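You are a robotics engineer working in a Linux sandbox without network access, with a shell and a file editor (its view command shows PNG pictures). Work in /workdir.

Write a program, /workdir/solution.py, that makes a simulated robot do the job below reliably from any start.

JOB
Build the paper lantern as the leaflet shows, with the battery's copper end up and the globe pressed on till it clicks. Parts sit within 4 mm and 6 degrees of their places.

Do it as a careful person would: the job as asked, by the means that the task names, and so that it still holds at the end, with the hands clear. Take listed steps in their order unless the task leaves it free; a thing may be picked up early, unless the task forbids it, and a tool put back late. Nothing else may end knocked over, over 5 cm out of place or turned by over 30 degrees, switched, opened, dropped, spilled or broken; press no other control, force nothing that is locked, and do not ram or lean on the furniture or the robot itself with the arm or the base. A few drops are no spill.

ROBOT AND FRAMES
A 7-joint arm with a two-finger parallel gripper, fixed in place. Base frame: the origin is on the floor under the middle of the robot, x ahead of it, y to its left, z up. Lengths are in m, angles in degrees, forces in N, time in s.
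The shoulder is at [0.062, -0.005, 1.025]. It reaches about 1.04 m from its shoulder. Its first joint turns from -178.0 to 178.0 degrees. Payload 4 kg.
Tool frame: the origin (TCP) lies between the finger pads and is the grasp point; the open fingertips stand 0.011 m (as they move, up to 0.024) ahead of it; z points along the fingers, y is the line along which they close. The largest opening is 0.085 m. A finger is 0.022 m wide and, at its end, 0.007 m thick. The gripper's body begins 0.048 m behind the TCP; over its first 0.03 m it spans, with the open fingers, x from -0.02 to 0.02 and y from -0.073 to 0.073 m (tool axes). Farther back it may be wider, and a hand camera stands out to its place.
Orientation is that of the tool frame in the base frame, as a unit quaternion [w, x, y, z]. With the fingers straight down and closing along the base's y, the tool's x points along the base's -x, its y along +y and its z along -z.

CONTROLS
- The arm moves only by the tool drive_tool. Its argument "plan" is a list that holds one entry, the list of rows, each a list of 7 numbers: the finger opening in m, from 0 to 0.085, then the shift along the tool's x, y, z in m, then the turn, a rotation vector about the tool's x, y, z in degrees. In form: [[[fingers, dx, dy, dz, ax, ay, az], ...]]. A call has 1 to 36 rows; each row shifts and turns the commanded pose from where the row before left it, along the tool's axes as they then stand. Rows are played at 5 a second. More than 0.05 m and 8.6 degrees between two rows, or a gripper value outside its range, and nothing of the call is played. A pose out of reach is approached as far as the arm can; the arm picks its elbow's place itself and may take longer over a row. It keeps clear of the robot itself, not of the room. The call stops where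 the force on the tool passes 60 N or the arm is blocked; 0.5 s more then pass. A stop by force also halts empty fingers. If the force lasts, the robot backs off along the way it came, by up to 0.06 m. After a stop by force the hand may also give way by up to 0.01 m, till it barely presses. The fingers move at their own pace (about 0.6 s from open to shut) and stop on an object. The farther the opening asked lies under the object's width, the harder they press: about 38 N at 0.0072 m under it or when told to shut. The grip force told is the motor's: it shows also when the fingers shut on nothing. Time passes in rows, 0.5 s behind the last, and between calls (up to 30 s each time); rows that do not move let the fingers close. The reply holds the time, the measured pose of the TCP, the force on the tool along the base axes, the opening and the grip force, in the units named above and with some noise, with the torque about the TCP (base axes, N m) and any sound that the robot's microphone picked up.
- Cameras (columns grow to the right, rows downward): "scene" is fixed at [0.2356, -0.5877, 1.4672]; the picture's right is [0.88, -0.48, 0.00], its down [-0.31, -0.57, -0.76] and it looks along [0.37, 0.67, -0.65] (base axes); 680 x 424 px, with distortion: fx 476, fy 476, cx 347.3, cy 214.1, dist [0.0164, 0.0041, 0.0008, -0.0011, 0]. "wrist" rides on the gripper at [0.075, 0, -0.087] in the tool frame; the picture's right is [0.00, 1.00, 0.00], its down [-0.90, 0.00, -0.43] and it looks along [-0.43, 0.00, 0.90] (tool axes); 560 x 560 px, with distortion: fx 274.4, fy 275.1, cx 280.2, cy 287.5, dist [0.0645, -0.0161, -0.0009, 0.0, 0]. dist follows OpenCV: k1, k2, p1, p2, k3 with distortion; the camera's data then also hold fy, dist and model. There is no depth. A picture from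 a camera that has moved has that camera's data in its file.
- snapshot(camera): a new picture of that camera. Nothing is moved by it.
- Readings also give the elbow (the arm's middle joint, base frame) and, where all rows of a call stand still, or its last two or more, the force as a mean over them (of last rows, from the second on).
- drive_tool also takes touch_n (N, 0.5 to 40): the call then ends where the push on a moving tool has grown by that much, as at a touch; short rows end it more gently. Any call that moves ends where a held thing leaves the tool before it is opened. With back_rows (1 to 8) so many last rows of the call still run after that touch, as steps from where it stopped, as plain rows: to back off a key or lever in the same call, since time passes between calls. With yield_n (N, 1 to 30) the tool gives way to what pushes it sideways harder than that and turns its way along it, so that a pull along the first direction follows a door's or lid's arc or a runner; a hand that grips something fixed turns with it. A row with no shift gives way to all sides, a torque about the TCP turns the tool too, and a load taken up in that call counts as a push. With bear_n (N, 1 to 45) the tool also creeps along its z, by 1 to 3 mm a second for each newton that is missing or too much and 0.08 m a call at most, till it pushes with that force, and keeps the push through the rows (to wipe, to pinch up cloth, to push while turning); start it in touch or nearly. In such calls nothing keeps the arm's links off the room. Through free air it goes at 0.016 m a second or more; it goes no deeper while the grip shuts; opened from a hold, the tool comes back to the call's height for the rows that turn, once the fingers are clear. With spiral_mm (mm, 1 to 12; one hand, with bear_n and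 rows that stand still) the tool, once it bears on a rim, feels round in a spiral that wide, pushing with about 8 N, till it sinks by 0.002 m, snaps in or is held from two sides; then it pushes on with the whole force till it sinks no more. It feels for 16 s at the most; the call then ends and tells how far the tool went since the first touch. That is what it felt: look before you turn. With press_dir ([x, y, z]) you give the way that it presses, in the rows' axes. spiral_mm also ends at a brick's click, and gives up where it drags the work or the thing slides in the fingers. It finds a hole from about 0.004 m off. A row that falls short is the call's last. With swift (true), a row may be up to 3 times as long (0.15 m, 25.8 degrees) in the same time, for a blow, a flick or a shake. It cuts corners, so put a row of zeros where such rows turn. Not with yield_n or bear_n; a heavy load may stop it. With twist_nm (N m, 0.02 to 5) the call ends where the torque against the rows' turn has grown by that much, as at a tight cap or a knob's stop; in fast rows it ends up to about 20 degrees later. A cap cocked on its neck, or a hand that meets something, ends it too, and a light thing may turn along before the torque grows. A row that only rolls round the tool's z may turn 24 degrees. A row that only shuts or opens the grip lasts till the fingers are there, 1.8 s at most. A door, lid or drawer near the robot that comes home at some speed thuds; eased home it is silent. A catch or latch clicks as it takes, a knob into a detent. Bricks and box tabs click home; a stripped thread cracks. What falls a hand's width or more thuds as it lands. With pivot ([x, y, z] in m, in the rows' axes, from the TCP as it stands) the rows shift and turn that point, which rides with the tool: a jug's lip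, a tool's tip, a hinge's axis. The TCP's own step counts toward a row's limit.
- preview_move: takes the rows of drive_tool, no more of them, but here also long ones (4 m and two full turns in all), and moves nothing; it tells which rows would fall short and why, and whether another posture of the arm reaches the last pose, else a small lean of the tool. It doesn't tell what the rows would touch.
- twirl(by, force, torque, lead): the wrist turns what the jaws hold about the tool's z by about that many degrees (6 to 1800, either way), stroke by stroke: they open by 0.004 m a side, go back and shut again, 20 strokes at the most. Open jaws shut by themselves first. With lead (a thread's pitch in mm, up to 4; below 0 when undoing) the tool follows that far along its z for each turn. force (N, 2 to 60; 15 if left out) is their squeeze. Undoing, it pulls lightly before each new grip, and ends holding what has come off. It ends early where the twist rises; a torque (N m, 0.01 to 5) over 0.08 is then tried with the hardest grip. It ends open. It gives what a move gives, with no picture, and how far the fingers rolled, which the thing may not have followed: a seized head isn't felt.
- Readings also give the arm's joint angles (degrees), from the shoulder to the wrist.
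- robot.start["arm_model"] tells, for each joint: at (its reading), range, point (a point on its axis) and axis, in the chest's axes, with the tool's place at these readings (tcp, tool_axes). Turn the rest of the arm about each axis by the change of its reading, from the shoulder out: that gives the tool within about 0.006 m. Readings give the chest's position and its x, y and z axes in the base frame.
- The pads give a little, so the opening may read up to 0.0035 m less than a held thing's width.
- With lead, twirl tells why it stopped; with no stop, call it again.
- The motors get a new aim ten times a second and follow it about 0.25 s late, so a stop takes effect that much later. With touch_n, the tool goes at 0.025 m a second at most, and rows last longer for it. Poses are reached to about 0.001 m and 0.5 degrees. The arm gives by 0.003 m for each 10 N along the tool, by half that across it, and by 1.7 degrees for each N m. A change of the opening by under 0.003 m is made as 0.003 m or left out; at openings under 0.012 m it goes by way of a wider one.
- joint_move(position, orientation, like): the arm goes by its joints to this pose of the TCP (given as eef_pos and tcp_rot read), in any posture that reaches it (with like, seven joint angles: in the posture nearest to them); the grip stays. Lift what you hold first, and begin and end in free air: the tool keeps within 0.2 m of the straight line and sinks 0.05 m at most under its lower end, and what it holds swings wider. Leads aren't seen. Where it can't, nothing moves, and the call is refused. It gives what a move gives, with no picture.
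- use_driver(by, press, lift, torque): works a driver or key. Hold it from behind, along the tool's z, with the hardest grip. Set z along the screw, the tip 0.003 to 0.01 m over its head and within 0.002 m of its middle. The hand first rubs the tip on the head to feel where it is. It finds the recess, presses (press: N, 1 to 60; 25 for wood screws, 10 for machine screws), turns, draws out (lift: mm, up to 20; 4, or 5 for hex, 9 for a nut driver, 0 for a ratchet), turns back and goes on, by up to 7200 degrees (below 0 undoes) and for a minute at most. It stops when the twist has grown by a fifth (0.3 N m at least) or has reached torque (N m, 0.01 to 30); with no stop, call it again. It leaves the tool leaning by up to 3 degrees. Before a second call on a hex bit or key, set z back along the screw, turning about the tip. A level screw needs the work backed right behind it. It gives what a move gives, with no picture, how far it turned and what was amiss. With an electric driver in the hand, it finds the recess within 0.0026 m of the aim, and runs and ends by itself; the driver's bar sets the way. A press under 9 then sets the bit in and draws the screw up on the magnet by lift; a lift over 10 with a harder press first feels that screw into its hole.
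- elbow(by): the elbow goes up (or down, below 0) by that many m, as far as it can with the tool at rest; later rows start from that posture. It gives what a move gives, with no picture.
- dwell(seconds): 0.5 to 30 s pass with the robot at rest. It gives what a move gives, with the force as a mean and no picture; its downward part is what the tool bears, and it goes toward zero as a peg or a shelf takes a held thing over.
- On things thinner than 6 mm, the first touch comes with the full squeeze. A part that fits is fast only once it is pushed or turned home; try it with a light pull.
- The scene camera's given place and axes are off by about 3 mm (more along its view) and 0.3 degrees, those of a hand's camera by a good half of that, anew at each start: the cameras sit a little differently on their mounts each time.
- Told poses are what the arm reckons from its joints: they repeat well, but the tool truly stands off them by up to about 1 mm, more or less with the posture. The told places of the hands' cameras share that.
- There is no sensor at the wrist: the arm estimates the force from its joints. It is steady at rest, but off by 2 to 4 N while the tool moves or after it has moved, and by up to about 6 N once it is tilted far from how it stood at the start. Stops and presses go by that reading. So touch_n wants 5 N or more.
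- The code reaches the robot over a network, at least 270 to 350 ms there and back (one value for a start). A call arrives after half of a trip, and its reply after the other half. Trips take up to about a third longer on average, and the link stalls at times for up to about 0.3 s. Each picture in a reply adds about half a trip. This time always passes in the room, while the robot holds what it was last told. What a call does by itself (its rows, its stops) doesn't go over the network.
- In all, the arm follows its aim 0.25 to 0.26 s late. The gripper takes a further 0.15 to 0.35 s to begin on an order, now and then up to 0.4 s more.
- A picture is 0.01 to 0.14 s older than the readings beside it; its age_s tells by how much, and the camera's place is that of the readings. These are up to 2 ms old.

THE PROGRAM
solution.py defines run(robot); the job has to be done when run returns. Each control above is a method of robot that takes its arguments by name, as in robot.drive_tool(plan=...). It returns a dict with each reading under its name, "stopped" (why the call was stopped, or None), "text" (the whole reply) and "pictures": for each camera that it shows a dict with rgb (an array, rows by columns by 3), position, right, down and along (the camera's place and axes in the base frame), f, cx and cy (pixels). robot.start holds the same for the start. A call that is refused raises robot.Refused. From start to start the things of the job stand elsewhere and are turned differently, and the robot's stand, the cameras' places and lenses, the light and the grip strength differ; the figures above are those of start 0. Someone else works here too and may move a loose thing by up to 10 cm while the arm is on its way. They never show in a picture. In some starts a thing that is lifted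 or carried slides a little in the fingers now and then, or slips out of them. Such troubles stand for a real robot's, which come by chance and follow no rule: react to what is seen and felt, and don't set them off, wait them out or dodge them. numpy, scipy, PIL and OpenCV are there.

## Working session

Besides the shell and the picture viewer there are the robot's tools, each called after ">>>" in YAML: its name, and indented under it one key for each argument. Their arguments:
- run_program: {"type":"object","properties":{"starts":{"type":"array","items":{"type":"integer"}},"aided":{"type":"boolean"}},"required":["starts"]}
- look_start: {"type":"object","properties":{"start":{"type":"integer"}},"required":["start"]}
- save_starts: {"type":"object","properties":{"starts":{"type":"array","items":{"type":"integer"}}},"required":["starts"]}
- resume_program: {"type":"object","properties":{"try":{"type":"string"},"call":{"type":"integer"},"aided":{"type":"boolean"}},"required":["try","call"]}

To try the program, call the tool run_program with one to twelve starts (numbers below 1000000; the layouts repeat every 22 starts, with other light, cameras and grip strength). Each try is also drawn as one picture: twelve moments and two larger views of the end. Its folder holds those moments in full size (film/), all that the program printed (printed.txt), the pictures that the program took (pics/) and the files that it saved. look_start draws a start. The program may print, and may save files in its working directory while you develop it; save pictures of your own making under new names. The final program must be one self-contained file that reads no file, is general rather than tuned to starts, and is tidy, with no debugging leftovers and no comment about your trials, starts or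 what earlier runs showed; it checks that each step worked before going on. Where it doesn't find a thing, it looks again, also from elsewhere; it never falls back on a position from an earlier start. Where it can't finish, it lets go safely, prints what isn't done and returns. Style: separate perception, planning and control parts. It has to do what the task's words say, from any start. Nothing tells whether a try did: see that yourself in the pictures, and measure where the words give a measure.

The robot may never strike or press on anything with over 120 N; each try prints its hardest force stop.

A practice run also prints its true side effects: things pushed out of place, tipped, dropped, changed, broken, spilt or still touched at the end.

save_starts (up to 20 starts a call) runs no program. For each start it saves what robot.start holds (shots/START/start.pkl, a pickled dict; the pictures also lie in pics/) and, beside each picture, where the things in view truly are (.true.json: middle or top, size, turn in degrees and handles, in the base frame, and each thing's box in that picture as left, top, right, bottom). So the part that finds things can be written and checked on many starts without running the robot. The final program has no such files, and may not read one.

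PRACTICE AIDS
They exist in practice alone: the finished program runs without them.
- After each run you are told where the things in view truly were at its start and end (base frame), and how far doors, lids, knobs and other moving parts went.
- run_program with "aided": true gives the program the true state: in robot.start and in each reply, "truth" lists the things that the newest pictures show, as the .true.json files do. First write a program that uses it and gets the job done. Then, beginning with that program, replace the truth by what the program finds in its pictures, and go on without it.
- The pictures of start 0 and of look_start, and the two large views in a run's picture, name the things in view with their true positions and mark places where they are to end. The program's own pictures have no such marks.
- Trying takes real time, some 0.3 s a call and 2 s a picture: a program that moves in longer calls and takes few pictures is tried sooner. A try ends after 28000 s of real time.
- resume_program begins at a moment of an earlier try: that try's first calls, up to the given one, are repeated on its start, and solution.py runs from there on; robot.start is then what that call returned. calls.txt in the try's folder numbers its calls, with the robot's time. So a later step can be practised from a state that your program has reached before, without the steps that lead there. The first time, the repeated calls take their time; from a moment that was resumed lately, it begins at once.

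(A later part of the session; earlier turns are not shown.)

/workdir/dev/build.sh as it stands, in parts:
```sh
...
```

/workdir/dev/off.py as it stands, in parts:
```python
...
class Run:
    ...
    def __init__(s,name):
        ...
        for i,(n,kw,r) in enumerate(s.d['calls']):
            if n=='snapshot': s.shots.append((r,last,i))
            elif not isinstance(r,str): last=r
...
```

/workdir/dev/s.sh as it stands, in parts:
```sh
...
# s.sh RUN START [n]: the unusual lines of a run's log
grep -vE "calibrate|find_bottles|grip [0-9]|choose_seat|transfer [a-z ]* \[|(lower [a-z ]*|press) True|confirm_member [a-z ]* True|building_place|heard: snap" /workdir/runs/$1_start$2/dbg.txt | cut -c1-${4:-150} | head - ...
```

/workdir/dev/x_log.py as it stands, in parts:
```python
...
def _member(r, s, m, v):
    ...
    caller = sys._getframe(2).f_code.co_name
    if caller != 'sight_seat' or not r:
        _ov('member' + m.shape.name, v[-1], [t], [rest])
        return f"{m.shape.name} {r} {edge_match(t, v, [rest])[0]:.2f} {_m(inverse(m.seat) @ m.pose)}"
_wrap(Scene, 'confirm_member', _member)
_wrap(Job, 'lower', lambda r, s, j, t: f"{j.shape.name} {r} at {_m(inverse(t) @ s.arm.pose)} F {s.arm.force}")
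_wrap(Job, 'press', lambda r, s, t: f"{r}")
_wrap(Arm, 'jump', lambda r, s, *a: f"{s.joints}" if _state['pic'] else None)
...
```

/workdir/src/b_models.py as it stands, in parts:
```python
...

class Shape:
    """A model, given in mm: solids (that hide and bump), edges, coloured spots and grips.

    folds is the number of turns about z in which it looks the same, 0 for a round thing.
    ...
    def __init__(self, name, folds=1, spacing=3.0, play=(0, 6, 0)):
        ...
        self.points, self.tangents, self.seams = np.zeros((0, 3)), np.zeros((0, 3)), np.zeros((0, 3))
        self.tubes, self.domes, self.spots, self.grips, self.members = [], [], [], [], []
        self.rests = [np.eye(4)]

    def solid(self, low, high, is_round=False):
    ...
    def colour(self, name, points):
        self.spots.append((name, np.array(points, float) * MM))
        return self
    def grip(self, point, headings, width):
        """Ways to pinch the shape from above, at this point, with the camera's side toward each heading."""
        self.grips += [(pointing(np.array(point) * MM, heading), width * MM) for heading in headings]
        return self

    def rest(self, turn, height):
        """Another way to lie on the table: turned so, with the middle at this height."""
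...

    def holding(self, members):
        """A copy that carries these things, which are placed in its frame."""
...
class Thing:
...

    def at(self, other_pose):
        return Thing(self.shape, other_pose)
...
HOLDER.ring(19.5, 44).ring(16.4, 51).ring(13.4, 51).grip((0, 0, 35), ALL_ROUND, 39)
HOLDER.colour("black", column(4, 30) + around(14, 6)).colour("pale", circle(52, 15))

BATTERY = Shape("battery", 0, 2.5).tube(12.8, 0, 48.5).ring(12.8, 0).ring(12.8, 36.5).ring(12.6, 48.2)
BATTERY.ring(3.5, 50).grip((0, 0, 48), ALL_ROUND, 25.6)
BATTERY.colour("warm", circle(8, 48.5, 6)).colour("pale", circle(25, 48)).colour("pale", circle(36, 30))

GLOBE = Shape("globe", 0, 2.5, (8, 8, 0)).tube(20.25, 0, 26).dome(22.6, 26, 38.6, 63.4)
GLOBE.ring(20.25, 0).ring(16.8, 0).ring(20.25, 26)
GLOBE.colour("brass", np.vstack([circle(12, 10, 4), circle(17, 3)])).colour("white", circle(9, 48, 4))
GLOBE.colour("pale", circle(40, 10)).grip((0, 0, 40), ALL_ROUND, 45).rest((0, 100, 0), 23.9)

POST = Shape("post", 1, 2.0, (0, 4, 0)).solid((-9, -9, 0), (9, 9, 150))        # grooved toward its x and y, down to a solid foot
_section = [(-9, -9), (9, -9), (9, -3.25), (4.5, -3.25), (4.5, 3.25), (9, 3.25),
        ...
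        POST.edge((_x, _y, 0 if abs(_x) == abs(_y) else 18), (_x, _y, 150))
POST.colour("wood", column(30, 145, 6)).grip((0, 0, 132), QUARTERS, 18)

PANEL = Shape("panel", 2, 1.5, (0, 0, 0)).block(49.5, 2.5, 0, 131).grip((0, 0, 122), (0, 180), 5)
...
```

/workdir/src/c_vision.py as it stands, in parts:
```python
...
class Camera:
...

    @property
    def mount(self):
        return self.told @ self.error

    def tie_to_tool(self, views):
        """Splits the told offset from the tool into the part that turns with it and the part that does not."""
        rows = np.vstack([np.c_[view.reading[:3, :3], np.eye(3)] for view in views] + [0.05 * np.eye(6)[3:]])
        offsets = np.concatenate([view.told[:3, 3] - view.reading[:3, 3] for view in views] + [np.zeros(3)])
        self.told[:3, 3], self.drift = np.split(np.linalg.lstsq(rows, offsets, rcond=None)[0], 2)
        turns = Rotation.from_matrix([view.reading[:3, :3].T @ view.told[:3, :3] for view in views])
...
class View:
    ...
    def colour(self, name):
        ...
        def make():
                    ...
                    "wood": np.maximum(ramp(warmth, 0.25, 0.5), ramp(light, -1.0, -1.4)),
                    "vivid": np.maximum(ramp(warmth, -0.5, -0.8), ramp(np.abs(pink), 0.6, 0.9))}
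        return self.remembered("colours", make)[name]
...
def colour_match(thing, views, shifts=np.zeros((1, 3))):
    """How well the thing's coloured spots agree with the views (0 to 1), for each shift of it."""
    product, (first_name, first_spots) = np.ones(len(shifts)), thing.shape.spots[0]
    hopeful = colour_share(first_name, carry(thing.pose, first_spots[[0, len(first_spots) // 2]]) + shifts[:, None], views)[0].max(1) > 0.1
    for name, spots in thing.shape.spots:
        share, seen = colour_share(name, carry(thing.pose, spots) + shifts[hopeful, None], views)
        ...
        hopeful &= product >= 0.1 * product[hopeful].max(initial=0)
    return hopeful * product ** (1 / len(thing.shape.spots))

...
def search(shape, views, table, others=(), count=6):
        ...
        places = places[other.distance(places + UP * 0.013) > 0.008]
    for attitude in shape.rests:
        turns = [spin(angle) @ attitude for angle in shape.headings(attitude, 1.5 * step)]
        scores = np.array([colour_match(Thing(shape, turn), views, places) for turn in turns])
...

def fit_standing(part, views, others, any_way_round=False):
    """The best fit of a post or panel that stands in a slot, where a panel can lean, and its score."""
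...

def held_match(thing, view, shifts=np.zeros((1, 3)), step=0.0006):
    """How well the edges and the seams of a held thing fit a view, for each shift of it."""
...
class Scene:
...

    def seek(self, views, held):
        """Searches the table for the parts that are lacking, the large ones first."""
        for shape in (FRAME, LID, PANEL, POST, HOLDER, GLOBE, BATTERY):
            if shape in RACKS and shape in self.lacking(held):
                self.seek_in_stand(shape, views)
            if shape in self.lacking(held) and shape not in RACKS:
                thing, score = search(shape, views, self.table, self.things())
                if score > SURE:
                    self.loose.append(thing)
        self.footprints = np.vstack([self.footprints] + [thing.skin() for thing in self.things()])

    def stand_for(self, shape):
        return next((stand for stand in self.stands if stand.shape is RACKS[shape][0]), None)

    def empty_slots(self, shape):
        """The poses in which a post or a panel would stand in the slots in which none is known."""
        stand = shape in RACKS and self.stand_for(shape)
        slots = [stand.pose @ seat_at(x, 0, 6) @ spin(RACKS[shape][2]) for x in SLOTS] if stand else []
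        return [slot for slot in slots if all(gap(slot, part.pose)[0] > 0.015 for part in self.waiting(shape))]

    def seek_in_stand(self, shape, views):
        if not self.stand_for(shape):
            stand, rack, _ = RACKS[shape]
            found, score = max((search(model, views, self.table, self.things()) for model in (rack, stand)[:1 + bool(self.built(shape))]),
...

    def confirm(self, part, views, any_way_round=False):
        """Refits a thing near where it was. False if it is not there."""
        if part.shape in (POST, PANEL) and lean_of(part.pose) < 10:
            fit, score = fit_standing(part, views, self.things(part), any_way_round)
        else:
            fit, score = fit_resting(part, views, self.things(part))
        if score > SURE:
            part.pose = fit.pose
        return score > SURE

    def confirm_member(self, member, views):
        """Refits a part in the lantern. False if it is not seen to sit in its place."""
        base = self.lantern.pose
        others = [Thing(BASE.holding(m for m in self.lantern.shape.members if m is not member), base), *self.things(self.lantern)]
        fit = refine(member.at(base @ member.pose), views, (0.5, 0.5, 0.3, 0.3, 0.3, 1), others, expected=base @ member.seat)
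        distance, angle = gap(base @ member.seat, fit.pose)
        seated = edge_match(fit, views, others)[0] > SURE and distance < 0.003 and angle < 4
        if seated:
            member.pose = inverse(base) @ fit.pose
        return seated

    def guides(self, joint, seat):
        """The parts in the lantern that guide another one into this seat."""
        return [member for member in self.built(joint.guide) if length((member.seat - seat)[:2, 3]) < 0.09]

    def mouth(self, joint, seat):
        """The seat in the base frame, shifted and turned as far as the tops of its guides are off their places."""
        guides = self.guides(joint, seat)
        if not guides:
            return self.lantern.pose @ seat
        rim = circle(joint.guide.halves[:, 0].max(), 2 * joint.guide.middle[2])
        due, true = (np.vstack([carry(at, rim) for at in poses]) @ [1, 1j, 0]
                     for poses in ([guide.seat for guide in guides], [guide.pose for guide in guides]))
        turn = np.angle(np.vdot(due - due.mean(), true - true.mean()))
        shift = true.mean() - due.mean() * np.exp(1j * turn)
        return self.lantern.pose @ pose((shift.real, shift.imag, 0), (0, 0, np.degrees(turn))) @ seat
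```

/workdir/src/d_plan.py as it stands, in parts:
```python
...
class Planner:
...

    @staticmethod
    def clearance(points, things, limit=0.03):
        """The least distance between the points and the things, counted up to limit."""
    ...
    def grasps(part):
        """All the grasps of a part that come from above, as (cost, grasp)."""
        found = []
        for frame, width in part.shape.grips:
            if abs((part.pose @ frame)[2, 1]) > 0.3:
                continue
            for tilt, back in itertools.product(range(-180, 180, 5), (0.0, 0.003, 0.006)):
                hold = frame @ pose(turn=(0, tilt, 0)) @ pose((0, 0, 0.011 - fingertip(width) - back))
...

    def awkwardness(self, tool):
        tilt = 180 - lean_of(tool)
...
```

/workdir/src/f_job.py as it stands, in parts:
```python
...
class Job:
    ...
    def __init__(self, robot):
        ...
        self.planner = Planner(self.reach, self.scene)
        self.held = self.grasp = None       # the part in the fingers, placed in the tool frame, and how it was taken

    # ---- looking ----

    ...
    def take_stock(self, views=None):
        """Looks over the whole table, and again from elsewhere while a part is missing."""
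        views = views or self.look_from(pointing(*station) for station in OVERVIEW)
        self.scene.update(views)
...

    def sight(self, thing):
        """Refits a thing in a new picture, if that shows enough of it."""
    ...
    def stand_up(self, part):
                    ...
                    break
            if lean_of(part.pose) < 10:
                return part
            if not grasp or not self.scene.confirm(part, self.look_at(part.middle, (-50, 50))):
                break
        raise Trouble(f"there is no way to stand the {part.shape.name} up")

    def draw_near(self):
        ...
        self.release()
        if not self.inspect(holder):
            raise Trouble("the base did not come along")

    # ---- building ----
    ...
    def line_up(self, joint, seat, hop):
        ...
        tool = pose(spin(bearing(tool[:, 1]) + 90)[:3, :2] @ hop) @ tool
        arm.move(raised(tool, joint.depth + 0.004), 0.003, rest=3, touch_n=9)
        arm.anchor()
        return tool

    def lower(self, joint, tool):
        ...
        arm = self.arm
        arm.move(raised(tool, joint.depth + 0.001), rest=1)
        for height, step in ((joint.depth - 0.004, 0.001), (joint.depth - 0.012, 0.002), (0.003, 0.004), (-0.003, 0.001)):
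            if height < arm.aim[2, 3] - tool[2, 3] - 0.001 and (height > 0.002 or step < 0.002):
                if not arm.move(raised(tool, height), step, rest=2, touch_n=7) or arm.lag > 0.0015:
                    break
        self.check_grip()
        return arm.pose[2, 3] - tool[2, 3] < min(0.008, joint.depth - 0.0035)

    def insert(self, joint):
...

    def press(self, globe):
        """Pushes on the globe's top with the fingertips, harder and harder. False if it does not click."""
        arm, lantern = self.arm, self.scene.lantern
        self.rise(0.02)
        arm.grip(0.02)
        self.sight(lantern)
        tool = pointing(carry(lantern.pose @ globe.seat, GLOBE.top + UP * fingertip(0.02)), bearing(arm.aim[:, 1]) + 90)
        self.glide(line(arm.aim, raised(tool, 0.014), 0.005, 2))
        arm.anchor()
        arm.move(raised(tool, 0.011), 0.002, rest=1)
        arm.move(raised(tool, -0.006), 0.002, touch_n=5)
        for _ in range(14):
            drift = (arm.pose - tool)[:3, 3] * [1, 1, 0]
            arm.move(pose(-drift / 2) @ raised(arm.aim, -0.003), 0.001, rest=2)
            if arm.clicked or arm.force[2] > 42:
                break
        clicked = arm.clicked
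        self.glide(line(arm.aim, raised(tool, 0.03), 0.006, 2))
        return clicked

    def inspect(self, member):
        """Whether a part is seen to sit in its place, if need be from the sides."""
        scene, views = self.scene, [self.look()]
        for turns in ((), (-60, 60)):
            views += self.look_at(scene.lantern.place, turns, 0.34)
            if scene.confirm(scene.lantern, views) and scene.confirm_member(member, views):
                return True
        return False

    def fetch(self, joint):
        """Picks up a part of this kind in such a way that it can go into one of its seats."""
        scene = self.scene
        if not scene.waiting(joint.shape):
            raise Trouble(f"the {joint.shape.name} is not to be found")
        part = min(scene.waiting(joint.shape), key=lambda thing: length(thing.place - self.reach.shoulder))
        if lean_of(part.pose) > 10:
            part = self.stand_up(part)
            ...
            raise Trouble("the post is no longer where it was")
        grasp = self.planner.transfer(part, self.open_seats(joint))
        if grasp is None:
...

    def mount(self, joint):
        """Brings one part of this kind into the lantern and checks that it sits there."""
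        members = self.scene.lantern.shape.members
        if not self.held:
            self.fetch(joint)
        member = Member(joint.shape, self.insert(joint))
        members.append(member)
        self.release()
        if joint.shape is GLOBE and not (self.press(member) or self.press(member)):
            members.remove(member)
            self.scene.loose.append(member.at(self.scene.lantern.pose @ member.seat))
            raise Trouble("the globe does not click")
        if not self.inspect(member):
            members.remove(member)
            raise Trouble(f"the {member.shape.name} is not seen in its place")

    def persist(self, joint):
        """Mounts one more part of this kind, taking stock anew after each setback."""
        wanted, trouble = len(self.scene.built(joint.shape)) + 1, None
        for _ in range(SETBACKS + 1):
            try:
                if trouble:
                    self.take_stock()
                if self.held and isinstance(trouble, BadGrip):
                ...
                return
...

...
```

```bash
cd /workdir; python3 - <<'E'
exec(open('/workdir/dev/off.py').read())
ims=[]
for run,ks,name in (('017_start26',range(15,21),'lamp holder'),('017_start25',range(123,129),'battery')):
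    R=Run(run); t=[t for k in ks for t in R.truth(k) if t['name']==name][0]; print(t)
    for k in ks:
        v=R.view(k); u=v.project(np.array([t['centre']]))[0].astype(int)
        im=cv2.copyMakeBorder(v.image[...,::-1].astype(np.uint8),50,50,50,50,0); u=np.clip(u,0,559)
        ims.append(cv2.resize(im[u[1]:u[1]+100,u[0]:u[0]+100],None,fx=2,fy=2,interpolation=cv2.INTER_CUBIC))
mont(ims,'/tmp/m.png',6)
E
```

```text
{'name': 'lamp holder', 'centre': [0.419, 0.128, 0.76], 'size': [0.04, 0.04, 0.051], 'yaw': 66.0, 'tilt': 90, 'foot_top_z': [0.74, 0.78]}
{'name': 'battery', 'centre': [0.554, -0.071, 0.753], 'size': [0.026, 0.026, 0.05], 'yaw': -120.0, 'tilt': 90, 'foot_top_z': [0.736, 0.77]}
```

View /tmp/m.png

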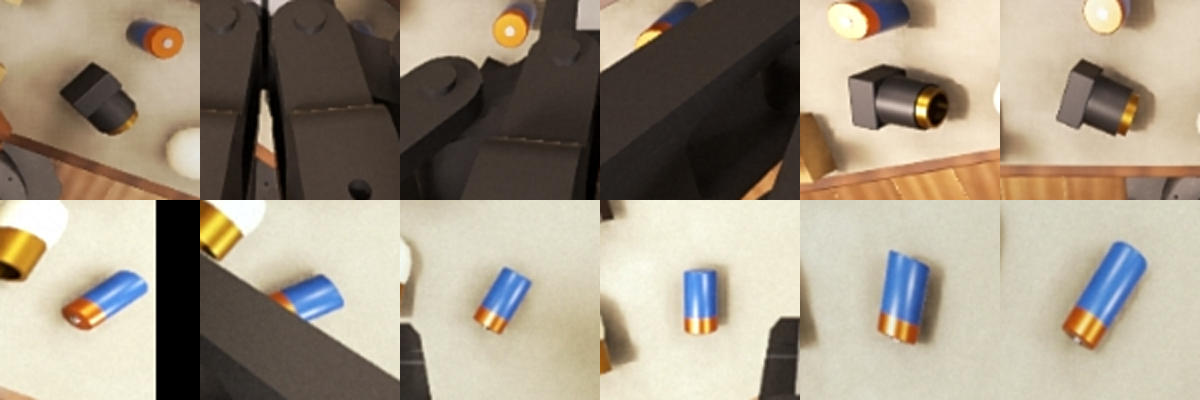

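```bash
cd /workdir; ls shots | tr '\n' ' '; python3 - <<'E'
import glob,json,cv2,numpy as np,sys
sys.path.insert(0,'dev')
from mont import mont
ims=[]
for d in sorted(glob.glob('shots/*'),key=lambda s:int(s.split('/')[1]))[:22]:
    f=glob.glob(d+'/pics/*scene.png')[0]; j=json.load(open(f.replace('.png','.true.json')))
    j=j if isinstance(j,list) else j.get('things',j)
    for t in j:
        if t['name']=='battery':
            b=[v for k,v in t.items() if 'box' in k][0]; x,y=(b[0]+b[2])//2,(b[1]+b[3])//2
            ims.append(cv2.resize(cv2.imread(f)[y-20:y+20,x-15:x+15],None,fx=3,fy=3))
mont(ims,'/tmp/m.png',11)
E
```

```text
0 1 10 11 12 13 14 15 16 17 18 19 2 20 21 3 4 5 6 7 8 9 
```

View /tmp/m.png

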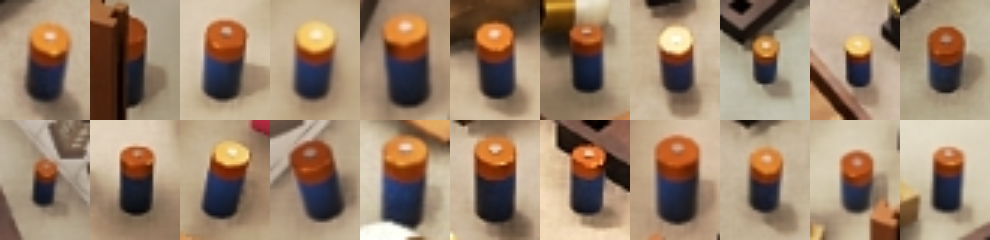

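```bash
cd /workdir; python3 - <<'E'
import sys; sys.path.insert(0,'dev')
from ed import *
# ---- models
sub('b_models.py','''        self.tubes, self.domes, self.spots, self.grips, self.members = [], [], [], [], []
        self.rests = [np.eye(4)]
''','''        self.tubes, self.domes, self.members = [], [], []
        self.stances = [Stance([np.eye(4)])]
''')
sub('b_models.py','''class Shape:
    """A model, given in mm: solids (that hide and bump), edges, coloured spots and grips.
''','''class Stance:
    """A way for a shape to rest (upright, or fallen over): its attitudes, and its coloured spots and grips in them."""

    def __init__(self, attitudes):
        self.attitudes, self.spots, self.grips = attitudes, [], []


class Shape:
    """A model, given in mm: solids (that hide and bump), edges and stances.
''')
sub('b_models.py','self.spots.append((name, np.array(points, float) * MM))','self.stances[-1].spots.append((name, np.array(points, float) * MM))')
sub('b_models.py','self.grips += [(pointing','self.stances[-1].grips += [(pointing')
block('b_models.py','    def rest(self, turn, height):','    def holding(','''    def fallen(self, turns, height):
        """Begins the stance of the fallen shape: turned in one of these ways, with its middle at this height."""
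        self.stances.append(Stance([pose(UP * height * MM, turn) @ pose(-self.middle) for turn in turns]))
        return self

''')
sub('b_models.py','''    def at(self, other_pose):''','''    @property
    def is_upright(self):
        return lean_of(self.pose) < 15

    @property
    def stance(self):
        return self.shape.stances[0 if self.is_upright else -1]

    def at(self, other_pose):''')
sub('b_models.py','''.colour("pale", circle(52, 15))
''','''.colour("pale", circle(52, 15))
HOLDER.fallen([(0, 90, 0)], 20).grip((0, 0, 20), QUARTERS, 40)
HOLDER.colour("dark", column(4, 38) + around(12, 9)).colour("pale", [*grid([0], (-34, 34), (5, 45)), (0, 0, -16), (0, 0, 68)])
''')
sub('b_models.py','''.colour("pale", circle(36, 30))
''','''.colour("pale", circle(36, 30))
BATTERY.fallen([(0, 90, 0)], 12.8).grip((0, 0, 32), ALL_ROUND, 25.6)
BATTERY.colour("blue", column(6, 28)).colour("warm", column(41, 46, 3)).colour("pale", circle(26, 25))
''')
block('b_models.py','GLOBE.colour("brass"','POST = ','''for _lying in (False, True):
    GLOBE.fallen([(0, 100, 0)], 23.9) if _lying else None
    GLOBE.colour("brass", np.vstack([circle(12, 10, 4), circle(17, 3)])).colour("white", circle(9, 48, 4))
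    GLOBE.colour("pale", circle(40, 10)).grip((0, 0, 40), ALL_ROUND, 45)

''')
sub('b_models.py','''for _lying in (False, True):
    GLOBE.fallen([(0, 100, 0)], 23.9) if _lying else None
    GLOBE.colour("brass", np.vstack([circle(12, 10, 4), circle(17, 3)])).colour("white", circle(9, 48, 4))
    GLOBE.colour("pale", circle(40, 10)).grip((0, 0, 40), ALL_ROUND, 45)
''','''GLOBE.colour("brass", np.vstack([circle(12, 10, 4), circle(17, 3)])).colour("white", circle(9, 48, 4))
GLOBE.colour("pale", circle(40, 10)).grip((0, 0, 40), ALL_ROUND, 45).fallen([(0, 100, 0)], 23.9)
GLOBE.stances[1].spots, GLOBE.stances[1].grips = GLOBE.stances[0].spots, GLOBE.stances[0].grips
''')
sub('b_models.py','''POST.colour("wood", column(30, 145, 6)).grip((0, 0, 132), QUARTERS, 18)
''','''POST.colour("wood", column(30, 145, 6)).colour("pale", circle(28, 60)).grip((0, 0, 132), QUARTERS, 18)
POST.fallen([(0, 90, 0), (0, -90, 0)], 9).grip((0, 0, 115), QUARTERS, 18)
POST.colour("wood", column(8, 142, 8)).colour("pale", [*circle(24, 25, 4), *circle(24, 125, 4), (0, 0, -16), (0, 0, 166)])
''')
# ---- vision
sub('c_vision.py','''                    "vivid": np''','''                    "blue": ramp(warmth, -0.15, -0.4),
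                    "vivid": np''')
sub('c_vision.py','''    product, (first_name, first_spots) = np.ones(len(shifts)), thing.shape.spots[0]''','''    product, (first_name, first_spots) = np.ones(len(shifts)), thing.stance.spots[0]''')
sub('c_vision.py','for name, spots in thing.shape.spots:','for name, spots in thing.stance.spots:')
sub('c_vision.py','(1 / len(thing.shape.spots))','(1 / len(thing.stance.spots))')
sub('c_vision.py','''    for attitude in shape.rests:
''','''    for attitude in [attitude for stance in shape.stances for attitude in stance.attitudes]:
''')
sub('c_vision.py','''            if shape in self.lacking(held) and shape not in RACKS:
''','''            if shape in self.lacking(held) and shape is not PANEL:
''')
block('c_vision.py','def fit_standing(','def held_match(','''def fit_standing(part, views, others):
    """The best fit of a post or panel that stands in a slot, where a panel can lean, and its score."""
    pivot, shifts = seat_at(0, 0, 10), grid(steps(0.002, 0.0005), steps(0.002, 0.0005))
    leans = [pivot @ pose(turn=(lean, 0, 0)) @ inverse(pivot) for lean in steps(6.5 * (part.shape is PANEL), 0.3)]
    start = best_nearby(part, views, others, leans, shifts, 0.0006, 30 * np.linalg.norm(shifts, axis=1))
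    fit = refine(start, views, (0.7, 0.7, 0.3, 0.5 if part.shape is PANEL else 0.1, 0.1, 1), others, pivot)
    return fit, edge_match(fit, views, others)[0]


def fit_perched(part, views, others):
    """The best fit of a part that may have caught on the rim of its seat (where it is given), and its score."""
    tilts = [(0, 0), (4, 0), (-4, 0), (0, 4), (0, -4)]
    turns = [pose(turn=(*tilt, 0)) @ spin(angle) for tilt in tilts for angle in steps(6 * bool(part.shape.folds), 2)]
    shifts = grid(steps(0.003, 0.0015), steps(0.003, 0.0015), np.arange(0.003, 0.013, 0.0015))
    fit = refine(best_nearby(part, views, others, turns, shifts, 0.0015), views, (1.5, 1.5, 1.5, 1.5, 1.5, 1.5), others)
    return fit, edge_match(fit, views, others)[0]


''')
block('c_vision.py','    def confirm(self, part, views, any_way_round=False):','    def guides(','''    def confirm(self, part, views, any_way_round=False):
        """Refits a thing near where it was, a post with its grooves any way round if asked. False if it is not there."""
        turns = [np.eye(4)]
        if any_way_round and part.shape is POST:
            end_for_end = [] if part.is_upright else [pose(2 * POST.middle, (180, 0, 0))]
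            turns = [flip @ spin(angle) for flip in turns + end_for_end for angle in QUARTERS]
        fitter = fit_standing if part.shape in RACKS and part.is_upright else fit_resting
        fit, score = max((fitter(part.at(part.pose @ turn), views, self.things(part)) for turn in turns), key=lambda entry: entry[1])
        if score > SURE:
            part.pose = fit.pose
        return score > SURE

    def beside(self, member):
        """All the things but this part of the lantern."""
        rest = BASE.holding(other for other in self.lantern.shape.members if other is not member)
        return [Thing(rest, self.lantern.pose), *self.things(self.lantern)]

    def confirm_member(self, member, views):
        """Refits a part in the lantern. Returns its score, 0 if it is not in its place."""
        base, others = self.lantern.pose, self.beside(member)
        fit = refine(member.at(base @ member.pose), views, (0.5, 0.5, 0.3, 0.3, 0.3, 1), others, expected=base @ member.seat)
        distance, angle = gap(base @ member.seat, fit.pose)
        score = edge_match(fit, views, others)[0]
        if score < SURE or distance > 0.003 or angle > 4:
            return 0.0
        member.pose = inverse(base) @ fit.pose
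        return score

    def judge(self, member, views):
        """Whether a part is seen to sit home, and the part as it lies if it is rather seen to be caught on the rim."""
        home, score = member.at(self.lantern.pose @ member.seat), self.confirm_member(member, views)
        fit, other_score = fit_perched(home, views, self.beside(member))
        if other_score > max(score + 0.06, SURE + 0.1) and fit.middle[2] > home.middle[2] + 0.002:
            return False, fit
        return score > 0, None

''')
# ---- planning
sub('d_plan.py','''        found = []
        for frame, width in part.shape.grips:''','''        found, backs = [], (0.0, 0.003, 0.006) if part.is_upright else (0.0, 0.003, 0.006, 0.009, 0.013)
        for frame, width in part.stance.grips:''')
sub('d_plan.py','itertools.product(range(-180, 180, 5), (0.0, 0.003, 0.006))','itertools.product(range(-180, 180, 5), backs)')
# ---- job
block('f_job.py','    def inspect(self, member):','    def fetch(','''    def inspect(self, member):
        """Checks that a part sits in its place, if need be from the sides. If not, it no longer counts as built."""
        scene, views = self.scene, [self.look()]
        for turns in ((), (-60, 60)):
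            views += self.look_at(scene.lantern.place, turns, 0.34)
            is_home, perched = scene.judge(member, views) if scene.confirm(scene.lantern, views) else (False, None)
            if is_home:
                return
        scene.lantern.shape.members.remove(member)
        scene.loose += [perched] if perched else []
        raise Trouble(f"the {member.shape.name} is not seen in its place")

''')
sub('f_job.py','''        if not self.inspect(holder):
            raise Trouble("the base did not come along")
''','''        self.sight(scene.lantern)
''')
sub('f_job.py','''        if not self.inspect(member):
            members.remove(member)
            raise Trouble(f"the {member.shape.name} is not seen in its place")
''','''        self.inspect(member)
''')
sub('f_job.py','''            if not self.scene.confirm_member(member, views):''','''            if not self.scene.judge(member, views)[0]:''')
sub('f_job.py','''        arm.move(raised(tool, joint.depth + 0.001), rest=1)
        for height, step in ((joint.depth - 0.004, 0.001), (joint.depth - 0.012, 0.002), (0.003, 0.004), (-0.003, 0.001)):
            if height < arm.aim[2, 3] - tool[2, 3] - 0.001 and (height > 0.002 or step < 0.002):
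                if not arm.move(raised(tool, height), step, rest=2, touch_n=7) or arm.lag > 0.0015:
                    break
        self.check_grip()
        return arm.pose[2, 3] - tool[2, 3] < min(0.008, joint.depth - 0.0035)
''','''        for height, step in ((joint.depth - 0.004, 0.0012), (joint.depth - 0.012, 0.002), (0.003, 0.004), (-0.003, 0.001)):
            if height < arm.aim[2, 3] - tool[2, 3] - 0.001 and (height > 0.002 or step < 0.002):
                if not arm.move(raised(tool, height), step, rest=2, touch_n=7) or arm.lag > 0.0015:
                    break
        self.check_grip()
        return arm.pose[2, 3] - tool[2, 3] < min(0.007 + joint.depth / 20, joint.depth - 0.0035)
''')
sub('f_job.py','''        arm.move(raised(tool, joint.depth + 0.004), 0.003, rest=3, touch_n=9)
        arm.anchor()
        return tool
''','''        if arm.move(raised(tool, joint.depth + 0.004), 0.003, rest=3, touch_n=9):
            arm.anchor()
        return tool
''')
sub('f_job.py','''        self.glide(line(arm.aim, raised(tool, 0.03), 0.006, 2))
        return clicked''','''        arm.move(raised(tool, 0.008), 0.006, 2)
        self.glide(line(arm.aim, raised(tool, 0.03), 0.006, 2))
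        return clicked''')
sub('f_job.py','''        views = views or self.look_from(''','''        if not self.held:
            self.arm.grip(0.085)
        views = views or self.look_from(''')
sub('f_job.py','''            if lean_of(part.pose) < 10:
                return part''','''            if part.is_upright:
                return part''')
block('f_job.py','        if lean_of(part.pose) > 10:','        grasp = self.planner.transfer(part, self.open_seats(joint))','''        if not part.is_upright:
            self.study(part)
            part = self.stand_up(part)
        if joint.shape is GLOBE:
            self.draw_near()
        if joint.shape is POST:
            self.study(part)
''')
sub('f_job.py','''    def sight(self, thing):''','''    def study(self, part):
        """Refits a loose part, any way round, in close pictures from two sides."""
        if not self.scene.confirm(part, self.look_at(part.middle, (-50, 50)), any_way_round=True):
            raise Trouble(f"the {part.shape.name} is no longer where it was")

    def sight(self, thing):''')
sub('f_job.py','''            if not grasp or not self.scene.confirm(part, self.look_at(part.middle, (-50, 50))):
                break
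''','''            if not grasp:
                break
            self.study(part)
''')
E
grep -n "lean_of" src/*.py | cut -c1-140; sed -n 1,22p dev/replay.py; python3 - <<'E'
exec(open('/workdir/dev/off.py').read())
d=pickle.load(open('/workdir/runs/017_start28/log.pkl','rb'))
for i in (146,147,148): print(d['calls'][i][0], d['calls'][i][2]['text'][:330].replace('\n',' | ') if d['calls'][i][0]!='snapshot' else '')
E
```

```text
src/a_head.py:66:def lean_of(matrix):
src/b_models.py:189:        return lean_of(self.pose) < 15
src/d_plan.py:34:        twist, nod, roll = bearing(local[:, 2]), lean_of(local), bearing(local[2] * [-1, 1, 1])
src/d_plan.py:132:        tilt = 180 - lean_of(tool)
src/d_plan.py:201:        halfway = [grasp for cost, grasp in self.grasps(part) if cost == 0 and abs(lean_of(grasp.hold) - 130) < 1]
"""replay.py RUNDIR : runs the current build against the recorded replies, till the calls differ in kind."""
import pickle,sys,os,glob
class Stop(BaseException): pass
class Replay:
    replay=1
    class Refused(Exception): pass
    def __init__(s,d,limit=1e9): s.start=d['start']; s.calls=d['calls']; s.i=0; s.limit=limit
    def __getattr__(s,name):
        def call(**kw):
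            if s.i>=min(len(s.calls),s.limit) or s.calls[s.i][0]!=name: raise Stop(s.i)
            r=s.calls[s.i][2]; s.i+=1
            if isinstance(r,str): raise s.Refused(r)
            if name=='snapshot':
                import cv2
                r=dict(r,pictures={k:dict(p,rgb=cv2.imdecode(p['rgb'],1)) for k,p in r['pictures'].items()})
            return r
        return call
if __name__=='__main__':
    d=pickle.load(open(sys.argv[1]+'/log.pkl','rb')); os.makedirs('/tmp/rp',exist_ok=True); os.chdir('/tmp/rp')
    exec(compile(open('/workdir/solution.py').read(),'/workdir/solution.py','exec'),globals())
    try: run(Replay(d))
    except Stop as e: print('diverged at',e)
drive_tool t: 336.7 | eef_pos: [0.6256, 0.0048, 0.8755] | tcp_rot: [0.0, 0.769, 0.639, 0.0] | force: [-4.6, -1.4, 21.5] | mean force: [-4.67, -1.23, 21.28] | moment: [0.05, 0.06, -0.03] | opening: 0.0224 | grasp_force: 3.6 | joint angles: [-13.2, 46.3, -26.4, 73.8, 20.9, 64.6, 64.3] | elbow: [0.353, -0.075, 1.318] | joints allow a turn about the tool's z of: 
drive_tool t: 338.0 | eef_pos: [0.6238, 0.0048, 0.8799] | tcp_rot: [-0.001, 0.769, 0.639, -0.002] | force: [-0.8, -1.1, 1.4] | moment: [0.04, -0.19, -0.07] | opening: 0.0204 | grasp_force: 0.0 | joint angles: [-13.2, 45.9, -26.5, 73.6, 20.6, 65.5, 64.5] | elbow: [0.351, -0.075, 1.32] | joints allow a turn about the tool's z of: [290.0, -130.0] | chest positio
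drive_tool t: 342.7 | eef_pos: [0.4305, 0.3311, 1.1208] | tcp_rot: [-0.014, 0.981, 0.176, 0.083] | force: [0.3, -2.9, 0.4] | mean force: [0.28, -2.74, 0.56] | moment: [0.38, -0.24, -0.04] | opening: 0.0204 | grasp_force: 0.1 | joint angles: [30.3, 20.2, -21.4, 70.2, 12.1, 82.6, -30.3] | elbow: [0.187, 0.0668, 1.42] | joints allow a turn about the tool's z of:
```

```bash
cd /workdir; python3 - <<'E'
import sys; sys.path.insert(0,'dev')
from ed import *
block('d_plan.py','    @staticmethod\n    def grasps(part):','    def awkwardness(','''    def grasps(self, part):
        """All the grasps of a part that come from above and keep the fingertips off the table, as (cost, grasp)."""
        found, backs = [], (0.0, 0.003, 0.006) if part.is_upright else (0.0, 0.003, 0.006, 0.009, 0.013)
        for frame, width in part.stance.grips:
            if abs((part.pose @ frame)[2, 1]) > 0.2:
                continue
            tips = grid((-0.0115, 0.0115), (-width / 2 - 0.015, width / 2 + 0.015), [fingertip(width)])
            for tilt, back in itertools.product(range(-180, 180, 5), backs):
                hold = frame @ pose(turn=(0, tilt, 0)) @ pose((0, 0, 0.011 - fingertip(width) - back))
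                if (part.pose @ hold)[2, 2] < -0.3 and carry(part.pose @ hold, tips)[:, 2].min() > self.scene.table.height + 0.002:
                    found.append((60 * back, Grasp(hold, width)))
        return found

''')
sub('d_plan.py','''        halfway = [grasp for cost, grasp in self.grasps(part) if cost == 0 and abs(lean_of(grasp.hold) - 130) < 1]
''','''        halfway = [(cost, grasp) for cost, grasp in self.grasps(part) if abs(lean_of(grasp.hold) - 130) < 1]
        halfway = [grasp for cost, grasp in halfway if cost == min(cost for cost, _ in halfway)]
''')
s=open('dev/x_log.py').read()
s=s.replace('''    if caller != 'sight_seat' or not r:
        _ov('member' + m.shape.name, v[-1], [t], [rest])
        return f"{m.shape.name} {r} {edge_match(t, v, [rest])[0]:.2f} {_m(inverse(m.seat) @ m.pose)}"
''','''    if caller != 'sight_seat' or not r:
        _ov('member' + m.shape.name, v[-1], [t], [rest])
        return f"{m.shape.name} {bool(r)} {edge_match(t, v, [rest])[0]:.2f} {_m(inverse(m.seat) @ m.pose)}"
_wrap(None, 'fit_perched', lambda r, p, v, o: f"{p.shape.name} {r[1]:.2f} {_m(inverse(p.pose) @ r[0].pose)}")
_wrap(Scene, 'judge', lambda r, s, m, v: None if r[0] else f"{m.shape.name} NOT HOME {r[1] is not None}")
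''')
open('dev/x_log.py','w').write(s)
E
sed -i 's/|heard: snap"/|heard: snap|fit_perched"/' dev/s.sh
cat > dev/t26.py <<'E'
exec(open('/workdir/dev/off.py').read())
# t26 run firstpic shape... : search on six survey views
SH={j.shape.name:j.shape for j in LEAFLET}
R=Run(sys.argv[1]); k=int(sys.argv[2]); vs0=[R.view(i) for i in range(1,11)]
sc=Scene(); sc.begin(Table(vs0,R.base[2,3]),Thing(BASE,R.base)); sc.update(vs0); sc.seek(vs0,None)
vs=[R.view(i) for i in range(k,k+6)]; sc.update(vs)
print([s.name for s in sc.lacking()])
for n in sys.argv[3:]:
    t0=time.time(); th,s=search(SH[n],vs,sc.table,sc.things()); print(n,round(s,2),th.middle.round(3),round(lean_of(th.pose)),round(bearing(th.pose[:,2])),f'{time.time()-t0:.0f}s')
E
python3 dev/t26.py 017_start26 15 holder battery post & python3 dev/t26.py 017_start25 123 battery post; wait
```

```text
['holder', 'battery']
battery 0.53 [ 0.556 -0.072  0.753] 90 149 5s
post 0.31 [ 0.906 -0.033  0.815] 0 38 18s
['holder']
holder 0.57 [0.419 0.128 0.759] 90 -114 8s
battery 0.27 [ 0.432 -0.533  0.752] 90 -5 4s
post 0.35 [ 0.552 -0.665  0.748] 90 -175 17s
```

```bash
cd /workdir; python3 - <<'E'
import sys; sys.path.insert(0,'dev')
from ed import *
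block('c_vision.py','    def seek(self, views, held):','    def stand_for(','''    def seek(self, views, held):
        """Searches for the parts that are lacking: in the seats that are next, and on the table, the large ones first."""
        joint = next((joint for joint in LEAFLET if self.open_seats(joint)), None)
        for seat in self.open_seats(joint) if joint else ():
            if joint.shape in self.lacking(held) and (self.loose or self.lantern.shape.members):
                self.seek_in_seat(Member(joint.shape, seat), views)
        for shape in (FRAME, LID, PANEL, POST, HOLDER, GLOBE, BATTERY):
            if shape in RACKS and shape in self.lacking(held):
                self.seek_in_stand(shape, views)
            if shape in self.lacking(held) and shape is not PANEL:
                thing, score = search(shape, views, self.table, self.things())
                if score > SURE + 0.06 * (shape is POST):
                    self.loose.append(thing)
        self.footprints = np.vstack([self.footprints] + [thing.skin() for thing in self.things()])

    def seek_in_seat(self, member, views):
        is_home, perched = self.judge(member, views)
        if is_home and self.confirm_member(member, views) > SURE + 0.12:
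            self.lantern.shape.members.append(member)
        elif perched:
            self.loose.append(perched)

''')
block('f_job.py','    def mount(self, joint):','    def build(self):','''    def mount(self, joint):
        """Brings one part of this kind into the lantern and lets go of it."""
        if not self.held:
            self.fetch(joint)
        seat = self.insert(joint)
        self.scene.lantern.shape.members.append(Member(joint.shape, seat))
        self.release()

    def click_on(self, globe):
        """Presses the globe home. If it does not click, it counts as loose, to be put on anew."""
        self.has_clicked = self.has_clicked or self.press(globe) or self.press(globe)
        if not self.has_clicked:
            self.scene.lantern.shape.members.remove(globe)
            self.scene.loose.append(globe.at(self.scene.lantern.pose @ globe.seat))
            raise Trouble("the globe does not click")

    def persist(self, joint):
        """Adds one more part of this kind to the lantern and checks it, taking stock anew after each setback."""
        count, trouble = len(self.scene.built(joint.shape)), None
        for _ in range(SETBACKS + 1):
            try:
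                if trouble:
                    self.take_stock()
                if self.held and isinstance(trouble, BadGrip):
                    self.put_away()
                if len(self.scene.built(joint.shape)) == count:
                    self.mount(joint)
                member = self.scene.built(joint.shape)[-1]
                if joint.shape is GLOBE:
                    self.click_on(member)
                return self.inspect(member)
            except Trouble as setback:
                trouble = setback
        raise trouble

''')
sub('f_job.py','''placed in the tool frame, and how it was taken
''','''placed in the tool frame, and how it was taken
        self.has_clicked = False
''')
block('f_job.py','    def press(self, globe):','        for _ in range(14):','''    def press(self, globe):
        """Pushes on the globe's top with the fingertips, harder and harder. False if it does not click."""
        arm, lantern = self.arm, self.scene.lantern

        def touching():
            return pointing(carry(lantern.pose @ globe.seat, GLOBE.top + UP * fingertip(0.02)), bearing(arm.aim[:, 1]) + 90)

        self.travel(raised(touching(), 0.04))
        arm.grip(0.02)
        self.sight(lantern)
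        tool = touching()
        self.glide(line(arm.aim, raised(tool, 0.014), 0.005, 2))
        arm.anchor()
        arm.move(raised(tool, 0.011), 0.002, rest=1)
        arm.move(raised(tool, -0.006), 0.002, touch_n=5)
''')
E
cat > dev/x_resume.py <<'E'


_oldseek = Scene.seek
def _seek(self, views, held):
    if not self.loose and not self.lantern.shape.members:
        for joint in LEAFLET:
            for seat in joint.seats:
                self.seek_in_seat(Member(joint.shape, seat), views)
            if self.open_seats(joint): break
        self.loose = []
        dbg('resumed with', [m.shape.name for m in self.lantern.shape.members])
    _oldseek(self, views, held)
Scene.seek = _seek
_oldsurvey = Job.survey
def _survey(self):
    self.arm.grip(0.085); self.arm.move(raised(self.arm.aim, max(0.0, 1.05 - self.arm.aim[2, 3])))
    _oldsurvey(self); self.has_clicked = bool(self.scene.built(GLOBE))
Job.survey = _survey
_run2 = run
def run(robot):
    if not robot.start['pictures'].get('wrist'):
        robot.start['pictures'] = robot.snapshot(camera='wrist')['pictures']
    if 'arm_model' not in robot.start: dbg('no arm model', list(robot.start))
    _run2(robot)
E
dev/build.sh dev/x_log.py dev/x_resume.py; sed -n 33,37p runs/017_start26/calls.txt | cut -c1-150;  sed -n 440,442p runs/017_start25/calls.txt | cut -c1-150
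```

```text
33 105.6 s snapshot
34 107.3 s drive_tool
35 112.6 s drive_tool
36 112.9 s snapshot
37 115.9 s drive_tool
440 905.6 s drive_tool
441 910.3 s drive_tool
442 910.6 s snapshot
```

>>> resume_program:
  try: "017_start26"
  call: 34
  aided: true

```text
start 26: the program ran to its end; ended at 1204 s after 499 calls; force stops 0; side effects: none; picture: runs/018_start26/film.png
truly, at the start (base frame, m): lantern base middle [0.601, 0.1, 0.753], turned -92.0 degrees; lamp holder middle [0.428, 0.179, 0.765], turned -102.0 degrees; battery middle [0.484, 0.115, 0.765], turned 145.0 degrees; grooved post middle [0.415, 0.378, 0.821], turned 82.0 degrees; paper panel middle [0.542, 0.381, 0.811], turned -3.0 degrees; grooved post middle [0.409, 0.334, 0.821], turned 172.0 degrees; paper panel middle [0.54, 0.343, 0.811], turned -3.0 degrees; grooved post middle [0.403, 0.29, 0.821], turned 82.0 degrees; paper panel middle [0.537, 0.293, 0.811], turned -3.0 degrees; grooved post middle [0.397, 0.247, 0.821], turned 172.0 degrees; paper panel middle [0.534, 0.249, 0.811], turned -3.0 degrees; top frame middle [0.595, -0.081, 0.75], turned 92.0 degrees; lantern lid middle [0.431, -0.136, 0.755], turned 99.0 degrees; lamp globe middle [0.408, 0.023, 0.763], turned 153.0 degrees; pink conditioner bottle middle [0.43, -0.345, 0.798], turned -96.0 degrees; blue shampoo bottle middle [0.515, -0.39, 0.798], turned -85.0 degrees
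truly, at the end (base frame, m): lantern base middle [0.602, 0.1, 0.753], turned -92.0 degrees; paper panel middle [0.603, 0.156, 0.831], turned -2.0 degrees; grooved post middle [0.659, 0.153, 0.823], turned 178.0 degrees; grooved post middle [0.549, 0.158, 0.823], turned -92.0 degrees; paper panel middle [0.546, 0.103, 0.831], turned -93.0 degrees; grooved post middle [0.544, 0.048, 0.823], turned -2.0 degrees; top frame middle [0.602, 0.1, 0.899], turned 88.0 degrees; lantern lid middle [0.603, 0.101, 0.917], turned 178.0 degrees; lantern leaflet middle [0.84, -0.028, 0.873], turned -97.0 degrees; panel stand middle [0.538, 0.318, 0.753], turned -93.0 degrees; post stand middle [0.406, 0.312, 0.754], turned -98.0 degrees
The lantern is built.
```

```bash
cd /workdir; dev/s.sh 018 26 40 160; grep -E "fit_perched|confirm_member" runs/018_start26/dbg.txt | cut -c1-90 | paste - - | cut -c1-170 | head -16; grep -E "transfer|choose_seat" runs/018_start26/dbg.txt | head -6
```

```text
[24 t164 p10] confirm_member holder False 0.27 0.0 0.0 0.0 0.0 0.0 0.0 
[24 t164 p10] judge holder NOT HOME False 
[24 t164 p10] resumed with []
[24 t164 p10] fit_standing post 0.34 moved -0.0 0.0 0.0 -0.0 -0.0 -0.0 
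[24 t164 p10] fit_standing post 0.33 moved 0.0 -0.0 0.0 0.0 -0.0 -0.0 
[24 t164 p10] fit_standing post 0.42 moved 0.1 0.0 0.0 -0.0 0.0 0.0 
[24 t164 p10] fit_standing post 0.32 moved 0.0 0.1 0.0 -0.0 -0.0 0.0 
[24 t164 p10] fit_standing post 0.40 moved 0.0 -0.2 -0.0 -0.0 0.0 0.1 
[24 t164 p10] fit_standing post 0.38 moved 0.0 -0.1 -0.0 0.0 0.0 0.0 
[51 t262 p18] jump [  -3.9   59.9    2.5   44.1   45.1  114.4 -124.8] 
[53 t267 p19] fit_resting holder 0.75 moved -1.7 -0.5 0.0 -0.0 -0.0 0.1 
[77 t316 p25] jump [ 10.1  34.7  -0.5  65.    0.2  80.3 -27.5] 
[100 t357 p32] judge battery NOT HOME True 
[104 t370 p34] judge battery NOT HOME True 
[104 t370 p34] TROUBLE the battery is not seen in its place
[130 t426 p45] fit_held battery 0.45 by -0.0 0.0 -0.0 -0.0 0.0 -0.0 
[134 t435 p46] lower battery False at -0.1 -0.7 -34.1 -0.0 0.5 0.2 F [ 0.9 -0.2 -0.5] 
[138 t442 p47] lower battery False at -0.2 -0.4 -34.2 -0.1 -0.1 0.2 F [1.  0.7 0. ] 
[140 t444 p48] fit_held battery 0.49 by -0.0 0.0 0.0 -0.0 -0.0 -0.0 
[142 t450 p48] lower battery False at 0.2 -0.3 -33.8 0.1 -0.1 0.2 F [ 1.8 -1.7 -2.6] 
[146 t458 p49] lower battery False at -0.1 -0.8 -34.1 -0.2 -0.0 -0.4 F [ 0.1 -1.8 -2.1] 
[148 t460 p50] fit_held battery 0.47 by -0.0 -0.0 0.0 0.0 -0.0 -0.0 
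[150 t465 p50] lower battery False at 0.4 -1.2 -33.8 -0.0 -0.0 0.1 F [-1.2 -1.5  4.3] 
[152 t468 p51] fit_held battery 0.44 by -0.0 0.0 0.0 -0.0 -0.0 -0.0 
[154 t473 p51] lower battery False at 0.1 -0.2 -34.2 -0.0 -0.0 0.1 F [ 0.2  0.1 -1.4] 
[156 t475 p52] fit_held battery 0.46 by -0.0 -0.0 0.0 -0.0 0.0 -0.0 
[158 t481 p52] lower battery False at -0.1 -0.1 -33.9 -0.0 -0.0 -0.3 F [ 0.2  0.2 -1.2] 
[160 t483 p53] fit_held battery 0.45 by -0.0 -0.0 0.0 0.0 0.0 -0.0 
[162 t488 p53] lower battery False at -0.3 -0.1 -34.0 -0.0 -0.0 0.1 F [-0.1 -1.  -1.8] 
[164 t491 p54] fit_held battery 0.46 by -0.0 0.0 0.0 -0.0 0.0 -0.0 
[166 t496 p54] lower battery False at 0.2 -0.5 -34.4 0.3 -0.2 0.1 F [-1.   0.2 -0.7] 
[168 t498 p55] fit_held battery 0.42 by -0.0 0.0 0.0 -0.0 0.0 -0.0 
[170 t504 p55] lower battery False at -0.6 -0.3 -33.9 -0.3 0.1 0.1 F [ 0.  -1.2 -1.8] 
[172 t506 p56] fit_held battery 0.46 by -0.0 -0.0 0.0 -0.0 0.0 -0.0 
[174 t511 p56] lower battery False at 0.5 -0.8 -34.0 -0.0 -0.0 -0.2 F [-0.4 -0.2  0.2] 
[176 t513 p57] fit_held battery 0.45 by -0.0 0.0 0.0 -0.0 0.0 -0.0 
[178 t519 p57] lower battery False at -0.5 -0.6 -34.1 0.1 -0.1 -0.3 F [-0.7 -0.5 -1.2] 
[180 t521 p58] fit_held battery 0.44 by -0.2 0.0 0.5 -0.0 0.1 -0.0 
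[182 t526 p58] lower battery False at 0.2 -0.3 -34.3 0.2 -0.2 0.2 F [-0.4 -2.1 -1.4] 
[184 t528 p59] fit_held battery 0.66 by -0.0 0.2 2.4 -0.1 -5.6 -0.0 SLID 
[24 t164 p10] confirm_member holder False 0.27 0.0 0.0 0.0 0.0 0.0 0.0 	[24 t164 p10] fit_perched holder 0.27 -0.9 0.8 0.3 0.9 -0.4 -0.3 
[74 t307 p25] confirm_member holder True 0.74 -0.1 0.0 0.0 0.0 -0.0 0.1 	[74 t307 p25] fit_perched holder 0.74 0.1 1.5 1.8 0.7 0.1 2.1 
[100 t357 p32] confirm_member battery True 0.69 0.2 0.1 -0.0 -0.0 0.0 0.0 	[100 t357 p32] fit_perched battery 0.78 3.8 -0.3 4.2 -0.1 0.1 -0.0 
[104 t370 p34] confirm_member battery True 0.73 0.6 0.1 -0.1 -0.0 0.2 -0.0 	[104 t370 p34] fit_perched battery 0.79 1.9 3.2 2.1 4.2 -0.0 -0.0 
[195 t549 p61] confirm_member battery True 0.56 0.1 0.1 -0.0 -0.0 0.0 0.0 	[195 t549 p61] fit_perched battery 0.58 2.2 -2.5 2.7 -4.2 0.3 -0.0 
[260 t697 p77] confirm_member globe True 0.76 0.1 0.0 0.0 0.0 0.0 0.0 	[260 t697 p77] fit_perched globe 0.79 0.6 1.1 4.3 -0.1 0.0 -0.0 
[285 t751 p84] confirm_member post True 0.60 0.0 0.0 0.0 -0.0 0.0 0.0 	[285 t751 p84] fit_perched post 0.60 0.8 -1.5 3.0 -0.1 -0.0 -5.8 
[316 t816 p91] confirm_member post True 0.66 0.1 0.0 -0.0 -0.0 0.0 0.0 	[316 t816 p91] fit_perched post 0.66 2.7 0.2 2.8 0.0 -0.3 0.1 
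[345 t875 p98] confirm_member post True 0.66 -0.1 0.0 -0.0 -0.0 -0.0 -0.1 	[345 t875 p98] fit_perched post 0.56 0.2 -2.9 4.5 -0.2 0.0 -5.8 
[370 t925 p105] confirm_member post True 0.72 -0.0 0.0 -0.0 -0.0 -0.1 0.0 	[370 t925 p105] fit_perched post 0.71 1.2 0.0 2.7 -0.0 0.1 -0.0 
[389 t971 p109] confirm_member panel True 0.80 -0.0 -0.1 -0.0 0.1 0.0 -0.3 	[389 t971 p109] fit_perched panel 0.81 -1.7 -0.1 2.7 0.1 -0.2 -0.4 
[410 t1021 p113] confirm_member panel True 0.80 -0.0 0.2 -0.0 -0.1 0.0 -0.2 	[410 t1021 p113] fit_perched panel 0.78 -0.2 0.1 2.5 -0.2 0.1 -0.0 
[429 t1065 p117] confirm_member panel True 0.83 -0.0 -0.1 -0.0 0.1 0.0 0.1 	[429 t1065 p117] fit_perched panel 0.81 -3.2 -0.1 2.0 0.0 0.5 0.1 
[449 t1109 p121] confirm_member panel True 0.81 -0.0 -0.1 -0.0 0.1 -0.0 -0.0 	[449 t1109 p121] fit_perched panel 0.78 -2.8 -0.2 2.8 0.1 0.5 -0.1 
[463 t1134 p126] confirm_member post False 0.00 -0.0 0.0 0.0 -0.0 -0.0 0.0 	[463 t1134 p126] confirm_member post False 0.00 0.0 -0.0 0.0 0.0 0.0 -0.0 
[463 t1134 p126] confirm_member post False 0.24 0.0 0.0 -0.0 -0.0 0.0 -0.0 	[473 t1152 p128] confirm_member top frame True 0.74 0.3 0.0 -0.1 0.0 -0.0 0.1 
[28 t206 p12] transfer holder [0.419, 0.128, 0.769] head 246 tilt 30 
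[40 t233 p16] choose_seat [0.537, -0.243, 0.764] head 225 tilt 60 
[48 t254 p18] transfer holder [0.53, -0.251, 0.785] head -60 tilt 0 
[61 t280 p22] choose_seat [0.602, 0.1, 0.794] head -17 tilt 0 
[74 t307 p25] transfer battery [0.484, 0.116, 0.8] head 0 tilt 0 
[87 t330 p29] choose_seat [0.601, 0.1, 0.826] head 73 tilt 0 
```

```bash
cd /workdir/runs/018_start26; ls ov_*battery* | head -12 | tr '\n' ' '; python3 ../../dev/mont.py /tmp/m.png 4 0.7 ov_027_battery.jpg ov_028_battery.jpg ov_029_heldbattery.jpg ov_032_memberbattery.jpg
```

```text
ov_026_battery.jpg ov_027_battery.jpg ov_028_battery.jpg ov_029_heldbattery.jpg ov_030_heldbattery.jpg ov_031_heldbattery.jpg ov_032_memberbattery.jpg ov_034_memberbattery.jpg ov_040_battery.jpg ov_041_battery.jpg ov_042_battery.jpg ov_043_battery.jpg 
```

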